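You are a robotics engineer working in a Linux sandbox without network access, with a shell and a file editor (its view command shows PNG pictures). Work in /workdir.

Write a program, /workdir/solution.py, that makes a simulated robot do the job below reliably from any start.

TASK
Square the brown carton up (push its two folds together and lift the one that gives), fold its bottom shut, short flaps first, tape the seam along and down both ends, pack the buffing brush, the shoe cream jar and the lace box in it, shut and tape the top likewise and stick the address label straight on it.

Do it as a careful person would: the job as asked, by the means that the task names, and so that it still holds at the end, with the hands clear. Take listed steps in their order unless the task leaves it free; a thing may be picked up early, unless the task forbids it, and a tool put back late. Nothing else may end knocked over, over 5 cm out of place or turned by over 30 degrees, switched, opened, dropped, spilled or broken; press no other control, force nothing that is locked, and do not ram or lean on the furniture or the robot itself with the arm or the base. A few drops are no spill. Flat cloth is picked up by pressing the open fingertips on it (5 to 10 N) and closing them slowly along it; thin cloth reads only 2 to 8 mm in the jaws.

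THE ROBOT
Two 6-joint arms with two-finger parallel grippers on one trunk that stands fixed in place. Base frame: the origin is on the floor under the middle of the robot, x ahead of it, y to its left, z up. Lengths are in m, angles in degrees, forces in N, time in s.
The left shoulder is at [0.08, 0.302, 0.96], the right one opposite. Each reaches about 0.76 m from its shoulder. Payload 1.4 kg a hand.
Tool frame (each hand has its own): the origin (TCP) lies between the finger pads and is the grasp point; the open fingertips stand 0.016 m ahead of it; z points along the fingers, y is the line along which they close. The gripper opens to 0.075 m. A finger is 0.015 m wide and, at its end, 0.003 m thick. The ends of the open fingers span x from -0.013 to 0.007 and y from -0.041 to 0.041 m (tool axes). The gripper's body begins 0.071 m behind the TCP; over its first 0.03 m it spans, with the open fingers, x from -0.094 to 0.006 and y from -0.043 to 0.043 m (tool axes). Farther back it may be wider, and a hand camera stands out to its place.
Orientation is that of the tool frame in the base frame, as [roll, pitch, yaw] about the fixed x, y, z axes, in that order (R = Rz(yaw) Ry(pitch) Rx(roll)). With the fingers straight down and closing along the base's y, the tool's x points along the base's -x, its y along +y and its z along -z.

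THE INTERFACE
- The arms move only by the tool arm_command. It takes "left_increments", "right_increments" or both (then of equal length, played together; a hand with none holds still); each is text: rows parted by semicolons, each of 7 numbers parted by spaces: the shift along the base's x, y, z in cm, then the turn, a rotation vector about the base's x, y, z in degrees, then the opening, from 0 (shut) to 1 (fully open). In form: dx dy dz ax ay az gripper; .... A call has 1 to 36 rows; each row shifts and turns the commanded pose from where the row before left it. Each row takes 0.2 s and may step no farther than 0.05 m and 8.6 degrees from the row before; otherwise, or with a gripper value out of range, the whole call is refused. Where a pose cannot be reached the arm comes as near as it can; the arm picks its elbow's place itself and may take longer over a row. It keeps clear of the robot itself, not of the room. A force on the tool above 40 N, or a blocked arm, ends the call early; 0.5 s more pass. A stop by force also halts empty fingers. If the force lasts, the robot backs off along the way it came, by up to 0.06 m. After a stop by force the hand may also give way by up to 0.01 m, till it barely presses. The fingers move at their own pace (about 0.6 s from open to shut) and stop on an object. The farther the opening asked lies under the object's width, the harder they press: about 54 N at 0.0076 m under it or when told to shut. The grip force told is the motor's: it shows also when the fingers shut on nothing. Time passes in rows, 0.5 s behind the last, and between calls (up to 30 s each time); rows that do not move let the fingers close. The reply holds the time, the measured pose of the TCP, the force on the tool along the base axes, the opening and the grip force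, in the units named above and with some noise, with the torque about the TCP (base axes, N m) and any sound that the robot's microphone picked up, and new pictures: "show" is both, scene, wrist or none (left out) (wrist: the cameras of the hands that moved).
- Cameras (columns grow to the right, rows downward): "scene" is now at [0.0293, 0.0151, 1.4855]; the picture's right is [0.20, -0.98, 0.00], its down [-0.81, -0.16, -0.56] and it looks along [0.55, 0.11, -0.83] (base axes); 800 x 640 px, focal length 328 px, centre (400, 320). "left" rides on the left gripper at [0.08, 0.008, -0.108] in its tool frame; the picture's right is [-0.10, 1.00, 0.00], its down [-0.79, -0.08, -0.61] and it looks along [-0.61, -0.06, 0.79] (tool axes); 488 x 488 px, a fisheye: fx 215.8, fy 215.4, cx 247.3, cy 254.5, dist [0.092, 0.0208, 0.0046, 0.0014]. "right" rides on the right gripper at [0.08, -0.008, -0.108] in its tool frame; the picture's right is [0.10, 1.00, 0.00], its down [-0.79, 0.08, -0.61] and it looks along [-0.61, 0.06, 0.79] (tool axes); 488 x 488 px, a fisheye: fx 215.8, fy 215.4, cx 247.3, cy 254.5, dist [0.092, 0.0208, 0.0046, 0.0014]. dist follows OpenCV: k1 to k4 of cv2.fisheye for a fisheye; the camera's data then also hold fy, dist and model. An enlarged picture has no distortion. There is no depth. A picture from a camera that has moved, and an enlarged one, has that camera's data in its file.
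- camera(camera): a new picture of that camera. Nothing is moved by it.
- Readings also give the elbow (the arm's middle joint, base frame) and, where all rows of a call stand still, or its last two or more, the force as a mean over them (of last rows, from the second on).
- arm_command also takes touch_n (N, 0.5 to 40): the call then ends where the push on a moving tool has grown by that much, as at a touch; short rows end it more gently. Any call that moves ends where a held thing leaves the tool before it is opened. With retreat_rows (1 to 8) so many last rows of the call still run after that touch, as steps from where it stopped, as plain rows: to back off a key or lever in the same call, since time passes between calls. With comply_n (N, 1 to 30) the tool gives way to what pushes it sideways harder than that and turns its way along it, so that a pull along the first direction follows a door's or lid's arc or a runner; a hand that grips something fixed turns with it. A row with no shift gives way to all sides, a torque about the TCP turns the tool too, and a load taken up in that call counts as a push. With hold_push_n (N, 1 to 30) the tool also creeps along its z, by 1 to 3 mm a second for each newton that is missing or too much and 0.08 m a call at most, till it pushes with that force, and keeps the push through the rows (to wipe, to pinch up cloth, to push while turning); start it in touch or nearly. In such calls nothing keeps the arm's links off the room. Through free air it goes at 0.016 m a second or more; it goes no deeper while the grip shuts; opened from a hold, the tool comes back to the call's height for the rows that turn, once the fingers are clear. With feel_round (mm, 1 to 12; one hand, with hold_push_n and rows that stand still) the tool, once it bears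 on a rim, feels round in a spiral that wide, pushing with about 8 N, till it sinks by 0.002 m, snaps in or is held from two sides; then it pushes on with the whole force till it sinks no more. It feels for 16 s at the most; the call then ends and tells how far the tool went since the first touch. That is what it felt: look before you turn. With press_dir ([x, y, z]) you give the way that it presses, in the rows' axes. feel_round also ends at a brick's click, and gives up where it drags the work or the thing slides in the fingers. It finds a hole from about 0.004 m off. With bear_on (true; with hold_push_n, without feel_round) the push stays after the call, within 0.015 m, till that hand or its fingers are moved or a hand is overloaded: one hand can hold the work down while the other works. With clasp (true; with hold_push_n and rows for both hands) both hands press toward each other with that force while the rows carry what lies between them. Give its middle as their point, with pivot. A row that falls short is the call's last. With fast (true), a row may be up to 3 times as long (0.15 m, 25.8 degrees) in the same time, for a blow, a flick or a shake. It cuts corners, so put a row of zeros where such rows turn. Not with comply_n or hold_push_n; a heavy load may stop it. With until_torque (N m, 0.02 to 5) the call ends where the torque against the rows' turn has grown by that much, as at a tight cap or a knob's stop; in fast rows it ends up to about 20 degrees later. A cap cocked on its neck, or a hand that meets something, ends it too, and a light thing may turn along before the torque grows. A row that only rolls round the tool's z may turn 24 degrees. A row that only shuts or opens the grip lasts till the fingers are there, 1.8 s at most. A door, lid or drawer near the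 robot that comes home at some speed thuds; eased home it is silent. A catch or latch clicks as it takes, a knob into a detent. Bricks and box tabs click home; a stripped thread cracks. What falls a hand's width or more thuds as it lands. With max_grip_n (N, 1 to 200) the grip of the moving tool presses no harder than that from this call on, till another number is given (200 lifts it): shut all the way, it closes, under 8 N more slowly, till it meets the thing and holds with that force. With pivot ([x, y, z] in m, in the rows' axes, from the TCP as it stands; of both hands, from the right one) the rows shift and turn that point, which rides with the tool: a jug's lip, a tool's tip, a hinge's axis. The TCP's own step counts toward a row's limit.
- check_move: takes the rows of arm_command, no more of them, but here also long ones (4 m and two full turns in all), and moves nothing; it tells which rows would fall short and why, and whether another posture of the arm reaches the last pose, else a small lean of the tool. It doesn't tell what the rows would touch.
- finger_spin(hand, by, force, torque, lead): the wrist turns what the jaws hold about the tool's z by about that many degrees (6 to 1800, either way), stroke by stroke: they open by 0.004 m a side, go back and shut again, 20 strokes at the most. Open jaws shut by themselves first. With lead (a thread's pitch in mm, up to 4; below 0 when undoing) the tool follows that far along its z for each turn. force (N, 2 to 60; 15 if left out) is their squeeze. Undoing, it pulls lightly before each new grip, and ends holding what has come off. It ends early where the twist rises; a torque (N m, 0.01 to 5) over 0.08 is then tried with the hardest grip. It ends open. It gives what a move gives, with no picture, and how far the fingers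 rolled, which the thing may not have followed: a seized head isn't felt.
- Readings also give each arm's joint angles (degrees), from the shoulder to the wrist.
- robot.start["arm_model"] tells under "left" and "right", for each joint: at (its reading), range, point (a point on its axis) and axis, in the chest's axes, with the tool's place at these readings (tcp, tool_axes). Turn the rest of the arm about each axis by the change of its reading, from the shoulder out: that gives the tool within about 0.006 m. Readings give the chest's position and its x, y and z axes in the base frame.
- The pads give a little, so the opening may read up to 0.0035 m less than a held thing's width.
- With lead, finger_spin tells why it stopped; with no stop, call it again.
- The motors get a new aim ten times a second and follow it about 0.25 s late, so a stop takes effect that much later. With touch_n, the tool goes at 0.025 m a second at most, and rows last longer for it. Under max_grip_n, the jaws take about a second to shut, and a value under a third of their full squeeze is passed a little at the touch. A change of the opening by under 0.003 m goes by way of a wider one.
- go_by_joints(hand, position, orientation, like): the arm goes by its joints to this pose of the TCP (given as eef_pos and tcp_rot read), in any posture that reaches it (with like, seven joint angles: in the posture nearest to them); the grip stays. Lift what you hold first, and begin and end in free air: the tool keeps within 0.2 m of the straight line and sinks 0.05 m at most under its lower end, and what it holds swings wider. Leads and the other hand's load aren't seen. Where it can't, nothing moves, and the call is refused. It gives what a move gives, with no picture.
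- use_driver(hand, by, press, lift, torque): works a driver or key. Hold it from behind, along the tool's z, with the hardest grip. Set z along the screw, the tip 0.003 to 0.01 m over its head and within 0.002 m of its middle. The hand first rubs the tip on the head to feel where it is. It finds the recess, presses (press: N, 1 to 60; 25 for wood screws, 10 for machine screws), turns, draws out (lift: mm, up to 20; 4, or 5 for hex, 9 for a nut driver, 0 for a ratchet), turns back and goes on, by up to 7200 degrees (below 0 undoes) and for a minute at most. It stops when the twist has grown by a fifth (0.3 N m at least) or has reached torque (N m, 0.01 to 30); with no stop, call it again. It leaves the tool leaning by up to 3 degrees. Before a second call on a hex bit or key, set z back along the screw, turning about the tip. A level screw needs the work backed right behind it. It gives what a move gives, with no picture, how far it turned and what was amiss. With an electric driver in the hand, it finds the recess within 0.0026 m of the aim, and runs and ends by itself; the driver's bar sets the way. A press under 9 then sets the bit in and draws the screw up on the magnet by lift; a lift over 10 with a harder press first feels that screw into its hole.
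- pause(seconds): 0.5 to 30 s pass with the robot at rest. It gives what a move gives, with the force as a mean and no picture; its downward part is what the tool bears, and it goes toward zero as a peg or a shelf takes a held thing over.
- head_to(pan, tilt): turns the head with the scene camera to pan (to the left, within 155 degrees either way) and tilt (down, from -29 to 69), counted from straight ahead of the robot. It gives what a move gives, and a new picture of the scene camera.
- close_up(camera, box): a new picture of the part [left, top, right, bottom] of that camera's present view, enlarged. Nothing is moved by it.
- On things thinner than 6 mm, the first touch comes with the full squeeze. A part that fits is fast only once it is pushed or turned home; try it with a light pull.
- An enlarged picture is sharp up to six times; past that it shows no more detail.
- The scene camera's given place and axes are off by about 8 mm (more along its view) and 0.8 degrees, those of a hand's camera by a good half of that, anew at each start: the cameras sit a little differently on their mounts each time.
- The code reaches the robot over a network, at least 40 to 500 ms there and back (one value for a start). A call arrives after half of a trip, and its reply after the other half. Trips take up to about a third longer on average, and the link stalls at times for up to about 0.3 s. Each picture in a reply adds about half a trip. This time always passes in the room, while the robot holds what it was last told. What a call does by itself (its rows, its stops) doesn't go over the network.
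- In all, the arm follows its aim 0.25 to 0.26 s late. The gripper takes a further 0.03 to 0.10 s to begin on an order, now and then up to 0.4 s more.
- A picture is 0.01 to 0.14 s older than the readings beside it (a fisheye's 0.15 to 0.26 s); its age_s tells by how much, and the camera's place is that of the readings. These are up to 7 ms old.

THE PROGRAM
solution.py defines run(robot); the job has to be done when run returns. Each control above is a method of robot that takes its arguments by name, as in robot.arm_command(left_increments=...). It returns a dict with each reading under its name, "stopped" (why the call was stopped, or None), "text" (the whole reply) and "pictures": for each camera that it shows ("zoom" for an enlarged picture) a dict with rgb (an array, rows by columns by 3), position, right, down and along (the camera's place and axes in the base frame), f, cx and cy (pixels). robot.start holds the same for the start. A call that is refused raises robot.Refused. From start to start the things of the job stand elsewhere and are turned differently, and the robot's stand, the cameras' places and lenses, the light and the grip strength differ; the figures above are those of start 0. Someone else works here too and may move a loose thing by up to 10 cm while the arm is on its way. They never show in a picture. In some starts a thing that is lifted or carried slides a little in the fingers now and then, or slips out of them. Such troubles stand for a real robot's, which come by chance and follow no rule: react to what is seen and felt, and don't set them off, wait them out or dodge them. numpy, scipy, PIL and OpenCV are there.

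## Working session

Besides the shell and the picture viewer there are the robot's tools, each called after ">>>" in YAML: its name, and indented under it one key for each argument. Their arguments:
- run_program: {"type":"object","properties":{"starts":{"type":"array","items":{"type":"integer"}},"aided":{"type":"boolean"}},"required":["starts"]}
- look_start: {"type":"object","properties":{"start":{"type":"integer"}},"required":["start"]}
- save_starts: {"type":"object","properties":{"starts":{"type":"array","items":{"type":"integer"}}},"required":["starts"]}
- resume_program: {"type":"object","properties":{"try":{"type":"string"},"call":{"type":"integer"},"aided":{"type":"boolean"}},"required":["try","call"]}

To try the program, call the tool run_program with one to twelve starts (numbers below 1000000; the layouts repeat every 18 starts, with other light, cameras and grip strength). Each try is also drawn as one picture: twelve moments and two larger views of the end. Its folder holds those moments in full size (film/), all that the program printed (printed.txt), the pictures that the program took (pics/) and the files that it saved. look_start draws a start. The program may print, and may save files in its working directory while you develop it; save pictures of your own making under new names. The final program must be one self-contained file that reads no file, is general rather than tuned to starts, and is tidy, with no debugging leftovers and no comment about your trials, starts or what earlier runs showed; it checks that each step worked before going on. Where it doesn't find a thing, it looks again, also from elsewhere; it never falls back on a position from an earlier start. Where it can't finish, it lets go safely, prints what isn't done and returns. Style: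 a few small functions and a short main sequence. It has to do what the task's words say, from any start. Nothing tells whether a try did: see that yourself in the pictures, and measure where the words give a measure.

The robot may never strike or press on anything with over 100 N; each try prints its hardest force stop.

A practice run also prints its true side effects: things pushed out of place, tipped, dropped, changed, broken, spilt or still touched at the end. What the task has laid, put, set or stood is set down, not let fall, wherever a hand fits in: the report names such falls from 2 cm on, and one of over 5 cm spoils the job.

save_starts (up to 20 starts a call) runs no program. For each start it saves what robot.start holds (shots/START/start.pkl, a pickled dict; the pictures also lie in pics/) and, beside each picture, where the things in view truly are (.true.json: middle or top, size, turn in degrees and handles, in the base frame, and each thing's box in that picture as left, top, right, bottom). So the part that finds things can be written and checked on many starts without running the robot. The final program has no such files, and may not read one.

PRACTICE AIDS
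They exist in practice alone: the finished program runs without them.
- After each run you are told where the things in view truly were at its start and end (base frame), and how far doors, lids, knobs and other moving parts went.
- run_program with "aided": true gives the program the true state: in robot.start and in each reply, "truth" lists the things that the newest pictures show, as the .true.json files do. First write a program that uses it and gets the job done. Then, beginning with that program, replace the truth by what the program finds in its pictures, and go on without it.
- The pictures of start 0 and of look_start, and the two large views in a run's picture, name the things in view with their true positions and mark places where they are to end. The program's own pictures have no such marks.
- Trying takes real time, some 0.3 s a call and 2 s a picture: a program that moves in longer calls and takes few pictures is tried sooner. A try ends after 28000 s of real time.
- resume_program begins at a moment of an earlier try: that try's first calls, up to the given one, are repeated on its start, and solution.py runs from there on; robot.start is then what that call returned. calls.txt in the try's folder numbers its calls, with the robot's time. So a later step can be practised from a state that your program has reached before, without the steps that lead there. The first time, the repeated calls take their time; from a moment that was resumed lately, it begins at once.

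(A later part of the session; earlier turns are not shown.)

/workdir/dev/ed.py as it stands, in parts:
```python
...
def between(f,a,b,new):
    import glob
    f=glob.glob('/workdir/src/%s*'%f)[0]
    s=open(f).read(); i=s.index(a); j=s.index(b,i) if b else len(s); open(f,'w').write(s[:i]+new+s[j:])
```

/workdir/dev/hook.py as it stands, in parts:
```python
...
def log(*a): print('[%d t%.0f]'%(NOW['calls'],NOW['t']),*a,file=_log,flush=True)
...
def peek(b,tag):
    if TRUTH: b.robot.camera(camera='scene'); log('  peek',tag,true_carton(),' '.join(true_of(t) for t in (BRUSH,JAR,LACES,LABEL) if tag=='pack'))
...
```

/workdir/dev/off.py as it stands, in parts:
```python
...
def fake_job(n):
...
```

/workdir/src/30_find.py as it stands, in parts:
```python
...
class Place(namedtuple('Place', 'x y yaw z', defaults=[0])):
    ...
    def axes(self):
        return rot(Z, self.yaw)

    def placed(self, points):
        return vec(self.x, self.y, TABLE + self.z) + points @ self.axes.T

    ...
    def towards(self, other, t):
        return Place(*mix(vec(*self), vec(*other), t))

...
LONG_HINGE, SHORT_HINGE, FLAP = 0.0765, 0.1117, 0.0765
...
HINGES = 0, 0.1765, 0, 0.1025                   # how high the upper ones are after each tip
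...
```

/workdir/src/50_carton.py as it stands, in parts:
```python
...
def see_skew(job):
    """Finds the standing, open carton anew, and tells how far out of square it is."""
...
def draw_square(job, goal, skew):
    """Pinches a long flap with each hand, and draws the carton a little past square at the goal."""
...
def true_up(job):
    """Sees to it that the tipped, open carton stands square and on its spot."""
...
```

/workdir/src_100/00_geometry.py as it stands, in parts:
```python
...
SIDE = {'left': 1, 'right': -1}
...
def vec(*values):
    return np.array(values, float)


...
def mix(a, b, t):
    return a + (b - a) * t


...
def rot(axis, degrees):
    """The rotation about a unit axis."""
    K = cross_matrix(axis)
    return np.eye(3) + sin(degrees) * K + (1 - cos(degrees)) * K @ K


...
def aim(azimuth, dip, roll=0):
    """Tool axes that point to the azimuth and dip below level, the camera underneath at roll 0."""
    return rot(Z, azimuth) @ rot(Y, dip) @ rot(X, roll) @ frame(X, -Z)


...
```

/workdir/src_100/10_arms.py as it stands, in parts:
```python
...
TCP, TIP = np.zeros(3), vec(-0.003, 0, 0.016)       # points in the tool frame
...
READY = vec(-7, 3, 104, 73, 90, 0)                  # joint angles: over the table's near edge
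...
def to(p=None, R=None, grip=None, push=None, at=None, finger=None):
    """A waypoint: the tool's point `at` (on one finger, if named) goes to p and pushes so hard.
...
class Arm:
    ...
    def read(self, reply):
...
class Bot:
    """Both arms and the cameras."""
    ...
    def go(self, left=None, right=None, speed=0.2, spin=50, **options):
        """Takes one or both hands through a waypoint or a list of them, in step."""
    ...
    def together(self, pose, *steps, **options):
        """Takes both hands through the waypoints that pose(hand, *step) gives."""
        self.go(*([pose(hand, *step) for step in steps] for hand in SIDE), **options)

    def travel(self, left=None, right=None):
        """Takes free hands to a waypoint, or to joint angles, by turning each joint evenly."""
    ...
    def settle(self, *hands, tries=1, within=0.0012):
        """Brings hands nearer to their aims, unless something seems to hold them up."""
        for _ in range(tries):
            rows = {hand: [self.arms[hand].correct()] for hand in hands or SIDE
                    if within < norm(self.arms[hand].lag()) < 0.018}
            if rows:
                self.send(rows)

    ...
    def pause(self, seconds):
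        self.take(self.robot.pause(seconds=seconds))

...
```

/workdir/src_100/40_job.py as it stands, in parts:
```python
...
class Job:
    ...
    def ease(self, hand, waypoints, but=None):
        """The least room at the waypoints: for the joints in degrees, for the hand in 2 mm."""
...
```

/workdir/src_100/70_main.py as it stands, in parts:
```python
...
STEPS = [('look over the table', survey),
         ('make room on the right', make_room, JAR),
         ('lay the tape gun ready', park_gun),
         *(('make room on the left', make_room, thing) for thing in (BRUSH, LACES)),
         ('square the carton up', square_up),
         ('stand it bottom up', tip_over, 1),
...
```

```bash
cd /workdir; cat > /tmp/t.py <<'EOF'
exec(open('/workdir/dev/off.py').read())
def shortp(place,skew,hand,dip,along,back=0):
    s=SIDE[hand]; R=place.axes@aim(0,dip)
    p=place.placed(rot(Z,skew)@Y*s*SHORT_HINGE+vec(along,0,0.058))
    return to(p-R[:,2]*back,R,0.45,at=TCP)
def longp(place,skew,hand,flap,dip,along,back=0):
    s=SIDE[hand]; R=place.axes@rot(Z,skew)@aim(-90*s,dip)
    p=place.placed(X*flap*LONG_HINGE+rot(Z,skew)@Y*s*along+Z*0.058)
    return to(p-R[:,2]*back,R,0.45,at=TCP)
for n in (3,5,7):
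  job=fake_job(n); job.turns=1; job.places={}
  print(n,np.round(job.turning_spot,3))
  for yaw,skew in ((0,25),(-25,25),(20,25),(0,-25),(20,-25),(-20,-25),(0,0)):
    a=job.turning_spot._replace(yaw=yaw,z=HINGES[1]); b=job.turning_spot._replace(z=HINGES[1]); by=-skew/2
    S={h:max((round(job.ease(h,[shortp(a,skew,h,d,al,0.05),shortp(a,skew,h,d,al),shortp(b,by,h,d,al),shortp(b,0,h,d,al,0.05)])),d,al) for d in (35,45,55,65,75) for al in (-0.03,0,0.03)) for h in SIDE}
    L={(h,f):max((round(job.ease(h,[longp(a,skew,h,f,d,al,0.05),longp(a,skew,h,f,d,al),longp(b,by,h,f,d,al),longp(b,0,h,f,d,al,0.05)])),d,al) for d in (35,45,55,65,75) for al in (0.068,0.04)) for h in SIDE for f in (1,-1)}
    print('  ',yaw,skew,list(S.values()),list(L.values()))
EOF
python3 /tmp/t.py
```

```text
3 [ 0.406 -0.045 -3.     0.   ]
   0 25 [(30, 55, 0.03), (30, 55, 0.03)] [(-99, 75, 0.068), (30, 45, 0.068), (-99, 75, 0.068), (2, 65, 0.04)]
   -25 25 [(30, 55, 0.03), (30, 45, 0.03)] [(-99, 75, 0.068), (30, 45, 0.068), (13, 35, 0.04), (30, 45, 0.04)]
   20 25 [(23, 35, 0.03), (30, 55, 0.03)] [(-99, 75, 0.068), (30, 45, 0.068), (-99, 75, 0.068), (-7, 75, 0.04)]
   0 -25 [(30, 55, 0.03), (30, 55, 0.03)] [(-99, 75, 0.068), (11, 35, 0.04), (10, 35, 0.04), (30, 45, 0.04)]
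   20 -25 [(30, 45, 0.03), (30, 55, 0.03)] [(19, 35, 0.04), (30, 45, 0.068), (10, 35, 0.04), (30, 35, 0.04)]
   -20 -25 [(30, 55, 0.03), (30, 45, 0.03)] [(-99, 75, 0.068), (-15, 75, 0.04), (10, 35, 0.04), (30, 45, 0.04)]
   0 0 [(30, 55, 0.03), (30, 55, 0.03)] [(27, 35, 0.04), (30, 45, 0.068), (18, 35, 0.04), (30, 35, 0.04)]
5 [ 0.43  -0.045 -3.     0.   ]
   0 25 [(30, 55, 0.03), (30, 55, 0.03)] [(-99, 75, 0.068), (30, 45, 0.04), (-99, 75, 0.068), (-1, 65, 0.04)]
   -25 25 [(30, 55, 0.03), (30, 45, 0.03)] [(-99, 75, 0.068), (30, 45, 0.04), (8, 35, 0.04), (30, 45, 0.04)]
   20 25 [(28, 35, 0.03), (30, 55, 0.03)] [(-99, 75, 0.068), (30, 45, 0.04), (-99, 75, 0.068), (-11, 75, 0.04)]
   0 -25 [(30, 55, 0.03), (30, 55, 0.03)] [(-99, 75, 0.068), (5, 35, 0.04), (1, 35, 0.04), (30, 45, 0.04)]
   20 -25 [(30, 45, 0.03), (30, 55, 0.03)] [(11, 35, 0.04), (30, 45, 0.068), (1, 35, 0.04), (30, 35, 0.04)]
   -20 -25 [(30, 55, 0), (30, 45, 0.03)] [(-99, 75, 0.068), (-99, 75, 0.068), (1, 35, 0.04), (30, 45, 0.04)]
   0 0 [(30, 55, 0.03), (30, 55, 0.03)] [(19, 35, 0.04), (30, 45, 0.068), (13, 35, 0.04), (30, 35, 0.04)]
7 [ 0.36  -0.045 -3.     0.   ]
   0 25 [(30, 55, 0.03), (30, 55, 0.03)] [(22, 35, 0.04), (30, 55, 0.04), (-99, 75, 0.068), (6, 65, 0.04)]
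   -25 25 [(30, 55, 0.03), (30, 45, 0.03)] [(22, 35, 0.04), (30, 55, 0.04), (19, 35, 0.04), (30, 45, 0.04)]
   20 25 [(13, 45, 0.03), (30, 55, 0.03)] [(22, 35, 0.04), (30, 55, 0.04), (-99, 75, 0.068), (-3, 75, 0.04)]
   0 -25 [(30, 55, 0.03), (30, 55, 0.03)] [(-99, 75, 0.068), (19, 35, 0.04), (20, 35, 0.04), (28, 45, 0.04)]
   20 -25 [(30, 35, 0.03), (30, 55, 0.03)] [(28, 35, 0.04), (30, 55, 0.04), (20, 35, 0.04), (30, 45, 0.04)]
   -20 -25 [(30, 55, 0.03), (23, 35, 0.03)] [(-99, 75, 0.068), (-6, 75, 0.04), (20, 35, 0.04), (30, 45, 0.04)]
   0 0 [(30, 55, 0.03), (30, 55, 0.03)] [(30, 35, 0.068), (30, 55, 0.04), (25, 35, 0.04), (30, 45, 0.04)]
```

```bash
cd /workdir; cat > /tmp/e.py <<'EOF'
exec(open('/workdir/dev/ed.py').read())
between('50','def draw_square(job, goal, skew):','def true_up(job):','''def draw_square(job, goal, skew):
    """Pinches the short flaps, and draws the carton a little past square and to the goal."""
    bot, start, beyond = job.bot, job.carton, -np.clip(0.6 * skew, -15, 15)

    def pose(hand, t, past=beyond, back=0, grip=None):
        place = start.towards(goal, t)
        R, end = place.axes @ aim(0, 55), rot(Z, mix(skew, past, t)) @ Y * SIDE[hand] * SHORT_HINGE
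        return to(place.placed(end + Z * 0.056) - R[:, 2] * back, R, grip, at=TCP)

    bot.travel(*(pose(hand, 0, 0, 0.07, 0.7) for hand in SIDE))
    bot.together(pose, (0,))
    bot.settle()
    bot.go(to(grip=0), to(grip=0))
    bot.together(pose, (0.25,), (0.5,), (0.75,), (1,), speed=0.06, spin=20)
    bot.pause(6)
    bot.together(pose, (1, 0), speed=0.06)
    bot.go(to(grip=0.7), to(grip=0.7))
    bot.together(pose, (1, 0, 0.07), speed=0.1)
    bot.travel(READY, READY)
    job.carton = goal


''')
EOF
python3 /tmp/e.py; awk 'length>100' src/*; sed -n 150,250p src/10_arms.py; sed -n 273,342p src/10_arms.py; cat dev/res.sh dev/build.sh
```

```text
        self.rest()

    def point(self):
        return self.at + Y * self.finger * self.grip * OPENING / 2

    def now(self):
        return self.true_p + self.true_R @ self.point()

    def lag(self):
        return self.p - self.now()

    def use(self, at=None, finger=None):
        """Makes another point of the tool the one that is steered."""
        old = self.point()
        if at is not None:
            self.at, self.finger = at, 0
        if finger is not None:
            self.finger = finger
        self.p = self.p + self.R @ (self.point() - old)

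    def solve(self, p, R):
        q = joints_for(self.hand, p - R @ self.point() - self.error[6:], R, slack=0.025)
        require(q is not None, f'the {self.hand} arm cannot reach so far')
        return q

    def stiffness(self):
        J = jacobian(self.hand, self.q, self.point())
        return np.linalg.inv(J @ (J / STIFFNESS).T)

    def command(self):
        """The pose and opening to ask for, allowing for friction, load and the push."""
        q = self.solve(self.p, self.R)
        self.way = np.where(abs(q - self.q) > 0.03, np.sign(q - self.q), self.way)
        self.q = q
        torque = jacobian(self.hand, q, self.point()).T @ self.push
        give = torque / STIFFNESS
        gives = vec(norm(jacobian(self.hand, q, TCP) @ give), abs(give).max())
        torque /= max(1, *gives / MOST_GIVE)
        if self.load is not None:
            weight, centre = self.load
            torque += jacobian(self.hand, q, centre)[2] * weight
        self.bend = -FLEX * torque
        asked = (q - self.error[:6] - self.bend + self.bias + self.way * FRICTION
                 + np.degrees(torque / STIFFNESS))
        asked = np.clip(asked, LIMITS[:, 0] + 0.3, LIMITS[:, 1] - 0.3)
        return (*tool_pose(self.hand, asked), min(self.grip, 1))

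    def correct(self, joints=6):
        """Shifts the command by what the first so many joints have fallen short."""
        short = (self.q - self.true_q) * (np.arange(6) < joints)
        reverses = (abs(short) > 0.12) & (short * self.way < 0)
        self.bias = self.bias + 0.8 * short + 0.6 * reverses * self.way * FRICTION
        self.way = np.where(reverses, -self.way, self.way)
        return self.command()


class Bot:
    """Both arms and the cameras."""

    def __init__(self, robot, places):
        self.robot, self.places = robot, places
        self.reply = robot.pause(seconds=0.5)
        self.arms = {hand: Arm(hand, self.reply) for hand in SIDE}
        self.left, self.right = self.arms.values()
        self.mounts = {camera: np.zeros(6) for camera in ('scene', *SIDE)}
        self.overview = None

    def go(self, left=None, right=None, speed=0.2, spin=50, **options):
        """Takes one or both hands through a waypoint or a list of them, in step."""
        paths = {hand: [path] if isinstance(path, dict) else path
                 for hand, path in zip(SIDE, (left, right)) if path is not None}
        rows = {hand: [] for hand in paths}
        for i in range(max(map(len, paths.values()))):
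            legs = {hand: self.leg(hand, path[i] if i < len(path) else {})
                    for hand, path in paths.items()}
            count = max(max(norm(new.p - old.p) / (0.2 * speed),
                            norm(turn_between(old.R, new.R)) / (0.2 * spin),
                            norm(new.push - old.push) / 3,
                            6 * abs((new.grip - old.grip) * self.arms[hand].finger))
                        for hand, (old, new) in legs.items())
            for t, hand in product(np.linspace(0, 1, int(count) + 2)[1:], legs):
                arm, (old, new) = self.arms[hand], legs[hand]
                arm.R = from_rotvec(turn_between(old.R, new.R) * t) @ old.R
                arm.p, arm.grip = mix(old.p, new.p, t), mix(old.grip, new.grip, t)
                arm.push = mix(old.push, new.push, t)
                rows[hand].append(arm.command())
        self.send(rows, **options)

    def leg(self, hand, waypoint):
        arm = self.arms[hand]
        arm.use(waypoint.get('at'), waypoint.get('finger'))
        old = Aim(arm.p, arm.R, arm.grip, arm.push)
        return old, old._replace(**{key: waypoint[key] for key in Aim._fields if key in waypoint})

    def move(self, hand, *path, **options):
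        self.go(**{hand: list(path)}, **options)

    def together(self, pose, *steps, **options):
        """Takes both hands through the waypoints that pose(hand, *step) gives."""
        self.go(*([pose(hand, *step) for step in steps] for hand in SIDE), **options)

        gaps = [clearance(some, self.places) for some in balls]
        enough = min(0.02, gaps[0], gaps[-1])
        rises = vec(*(next((up for up in np.arange(0, 0.07, 0.01) if gap >= enough
                            or clearance(some + (0, 0, up, 0), self.places) >= enough), 0)
                      for some, gap in zip(balls, gaps)))
        steps = np.arange(len(poses))
        rises = (rises - 0.015 * abs(steps - steps[:, None])).max(1)
        return [(p + Z * rise, R) for (p, R), rise in zip(poses, rises)][1:] + poses[-1:]

    def settle(self, *hands, tries=1, within=0.0012):
        """Brings hands nearer to their aims, unless something seems to hold them up."""
        for _ in range(tries):
            rows = {hand: [self.arms[hand].correct()] for hand in hands or SIDE
                    if within < norm(self.arms[hand].lag()) < 0.018}
            if rows:
                self.send(rows)

    def send(self, rows, **options):
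        lines = {hand: [] for hand in rows}
        for commands in zip(*rows.values()):
            steps = [np.r_[100 * (p - self.arms[hand].told[0]),
                           turn_between(self.arms[hand].told[1], R)]
                     for hand, (p, R, _) in zip(rows, commands)]
            parts = 1 + int(max(max(norm(step[:3]) / 4.9, norm(step[3:]) / 8.5) for step in steps))
            for hand, step, (p, R, grip) in zip(rows, steps, commands):
                lines[hand] += [' '.join(f'{x:.4f}' for x in (*step / parts, grip))] * parts
                self.arms[hand].told = p, R
        for i in range(0, len(lines[hand]), 36):
            texts = {hand + '_increments': ';'.join(lines[hand][i:i + 36]) for hand in lines}
            self.take(self.robot.arm_command(**texts, **options))

    def take(self, reply):
        self.reply = reply
        for arm in self.arms.values():
            arm.read(reply)
        if reply['stopped'] or 'out of reach' in reply['text']:
            for arm in self.arms.values():
                arm.reset()
            raise Failed(reply['stopped'] or 'a pose was out of reach')

    def pause(self, seconds):
        self.take(self.robot.pause(seconds=seconds))

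    def heard(self, sound):
        lines = self.reply['text'].split('\n')
        return any(line.startswith('heard') and sound in line for line in lines)

    def view(self, picture, camera):
        if camera == 'scene':
            return View(picture).mounted(self.mounts[camera])
        arm = self.arms[camera]
        view = View(picture).carried(arm.reading, (arm.true_p, arm.true_R))
        return view.mounted(self.mounts[camera])

    def look(self, point, radius):
        """An enlarged picture of a place, from the head."""
        width, height = self.overview.size
        half = np.clip(self.overview.f * radius / norm(point - self.overview.position), 54, 300)
        half = vec(half * width / height, half)
        middle = np.clip(self.overview.project(point), half, vec(width, height) - half)
        box = [int(x) for x in (*(middle - half), *(middle + half))]
        return self.view(self.robot.close_up(camera='scene', box=box)['pictures']['zoom'], 'scene')

    def look_from(self, hand):
        return self.view(self.robot.camera(camera=hand)['pictures'][hand], hand)


Aim = namedtuple('Aim', 'p R grip push')
FREE = np.zeros(3)

#!/bin/bash
# res.sh "RUN:STEP RUN:STEP" [STOP] [extra]: build a solution that resumes before that step; prints the calls
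cd /workdir; python3 - "$@" <<'P'
import sys,pickle,zlib,base64
B=[]
for a in sys.argv[1].split():
    r,i=a.split(':'); b=open('runs/%s/state%02d.pkl'%(r,int(i)),'rb').read(); print(r,'call',pickle.loads(b)['calls']); B.append(base64.b64encode(zlib.compress(b)))
open('/tmp/res.py','w').write('RESUME=%r\nSTOP=%s\n'%(B,sys.argv[2] if len(sys.argv)>2 else None))
P
dev/build.sh dev/hook.py /tmp/res.py $3
#!/bin/bash
# build.sh [extra files]: src/*.py plus extras
cd /workdir; cat src/*.py "$@" > solution.py; python3 -m py_compile solution.py && python3 -m pyflakes solution.py 2>/dev/null | grep -v redefinition; true
```

```bash
cd /workdir; cat > dev/x_skew.py <<'EOF'
_true_up=true_up
def provoke(job,goal,skew):
    bot,start=job.bot,job.carton
    def pose(hand,t,k=1,back=0,grip=None):
        place=start.towards(goal,t)
        R,end=place.axes@aim(0,55),rot(Z,skew*t*k)@Y*SIDE[hand]*SHORT_HINGE
        return to(place.placed(end+Z*0.056)-R[:,2]*back,R,grip,at=TCP)
    bot.travel(*(pose(hand,0,0,0.07,0.7) for hand in SIDE)); bot.together(pose,(0,)); bot.settle(); bot.go(to(grip=0),to(grip=0))
    bot.together(pose,(0.25,),(0.5,),(0.75,),(1,),speed=0.06,spin=20); bot.pause(2); peek(bot,'held')
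    bot.together(pose,(1,0.6),speed=0.06); bot.go(to(grip=0.7),to(grip=0.7)); bot.together(pose,(1,0.6,0.07),speed=0.1); bot.travel(READY,READY)
def true_up(job):
    mode=int(abs(job.bot.robot.start['left_eef_pos'][0]+job.bot.robot.start['right_eef_pos'][1])*1e4+0.5)%6
    if not DONE:
        DONE.add(1); see_skew(job); c=job.carton
        skew,yaw,dy=((45,0,0),(-45,0,0),(50,-15,0.02),(-50,12,-0.02),(36,15,0.03),(-34,-15,0))[mode]
        log('  PROVOKE',mode,skew,yaw)
        provoke(job,c._replace(yaw=yaw,y=c.y+dy),skew)
    _true_up(job)
DONE=set()
STEPS[:]=[(n,true_up if s is _true_up else s,*a) for n,s,*a in STEPS][:9]
_pause=Bot.pause
def pause(b,s):
    _pause(b,s)
    if s==6 and DONE: peek(b,'past')
Bot.pause=pause
EOF
cat dev/dryall.sh; timeout 200 bash dev/dryall.sh 2>&1 | tail -22; dev/build.sh dev/hook.py dev/x_skew.py
```

```text
cd /workdir; python3 dev/dry.py ${1:-1:99} 0 1 2 3 4 5 6 7 8 > /tmp/d1.txt 2>&1 & python3 dev/dry.py ${1:-1:99} 9 10 11 12 13 14 15 16 17 > /tmp/d2.txt 2>&1; wait
grep -h '^[0-9]' /tmp/d1.txt /tmp/d2.txt | sed 's/flat [0-9]* -[0-9]*//; s/[a-z]*>([-0-9]* [-0-9]* [-0-9]*) //g' | cut -c1-200 | grep 'tip\|slide\|FAIL'; grep -hv '^[0-9]' /tmp/d1.txt /tmp/d2.txt | sort | cut -c1-200
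4  tip3>(-30 -3) 7s 
5  tip1>(-30 -3) 8s 
7  tip1>(-57 -3) tip3>(-30 -3) 9s 
8  tip1>(-30 -3) 8s 
10  slide0 tip2>(-57 -3) tip3>(-57 -3) 8s 
11  slide0 tip2>(-57 -3) tip3>(-57 -3) 8s 
13  slide0 tip2>(-30 -3) slide2 tip3>(-30 -3) 10s 
14  slide0 tip2>(-57 -3) tip3>(-57 -3) 10s 
15  tip1>(-30 -3) 7s 
('make room on the left', 'near l label', 'take:185<pick') 12:3b3
('square the carton up', 'give r', 'square_up:132') 0:-14 1:-10 2:-12 3:-14 4:-12 5:-14 6:-14 7:-12 8:-15
('square the carton up', 'give r', 'square_up:132') 9:-12 10:-15 11:-15 12:-10 13:-12 14:-15 15:-14 16:-12 17:-12
('square the carton up', 'give r', 'swing:109<square_up') 0:-3 3:-4 5:-8 6:-4 8:-2
('square the carton up', 'give r', 'swing:109<square_up') 10:-2 11:-2 14:-10 15:-3
('stand it bottom up', 'travel l', 'carry:186<tip_over') 2:4 3:7 4:4 6:6 7:1
('stand it bottom up', 'travel l', 'carry:186<tip_over') 9:4 16:4 17:4
('stand it upright', 'near l label', 'carry:184<tip_over') 13:2b6
('stand it upright', 'near l label', 'carry:185<tip_over') 10:4b6 11:4b6 13:3b6
('tape the bottom', 'give l', 'shut_long_flaps:436<seal') 0:-4 1:-4 2:-4 3:-4 4:-4 5:-4 6:-4 7:-4 8:-4
('tape the bottom', 'give l', 'shut_long_flaps:436<seal') 9:-4 10:-4 11:-4 12:-4 13:-4 14:-4 15:-4 16:-4 17:-4
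('tape the top', 'give l', 'shut_long_flaps:436<seal') 0:-9 1:-9 2:-9 3:-9 4:-9 5:-9 6:-9 7:-9 8:-9
('tape the top', 'give l', 'shut_long_flaps:436<seal') 9:-9 10:-9 11:-9 12:-9 13:-9 14:-9 15:-9 16:-9 17:-9
```

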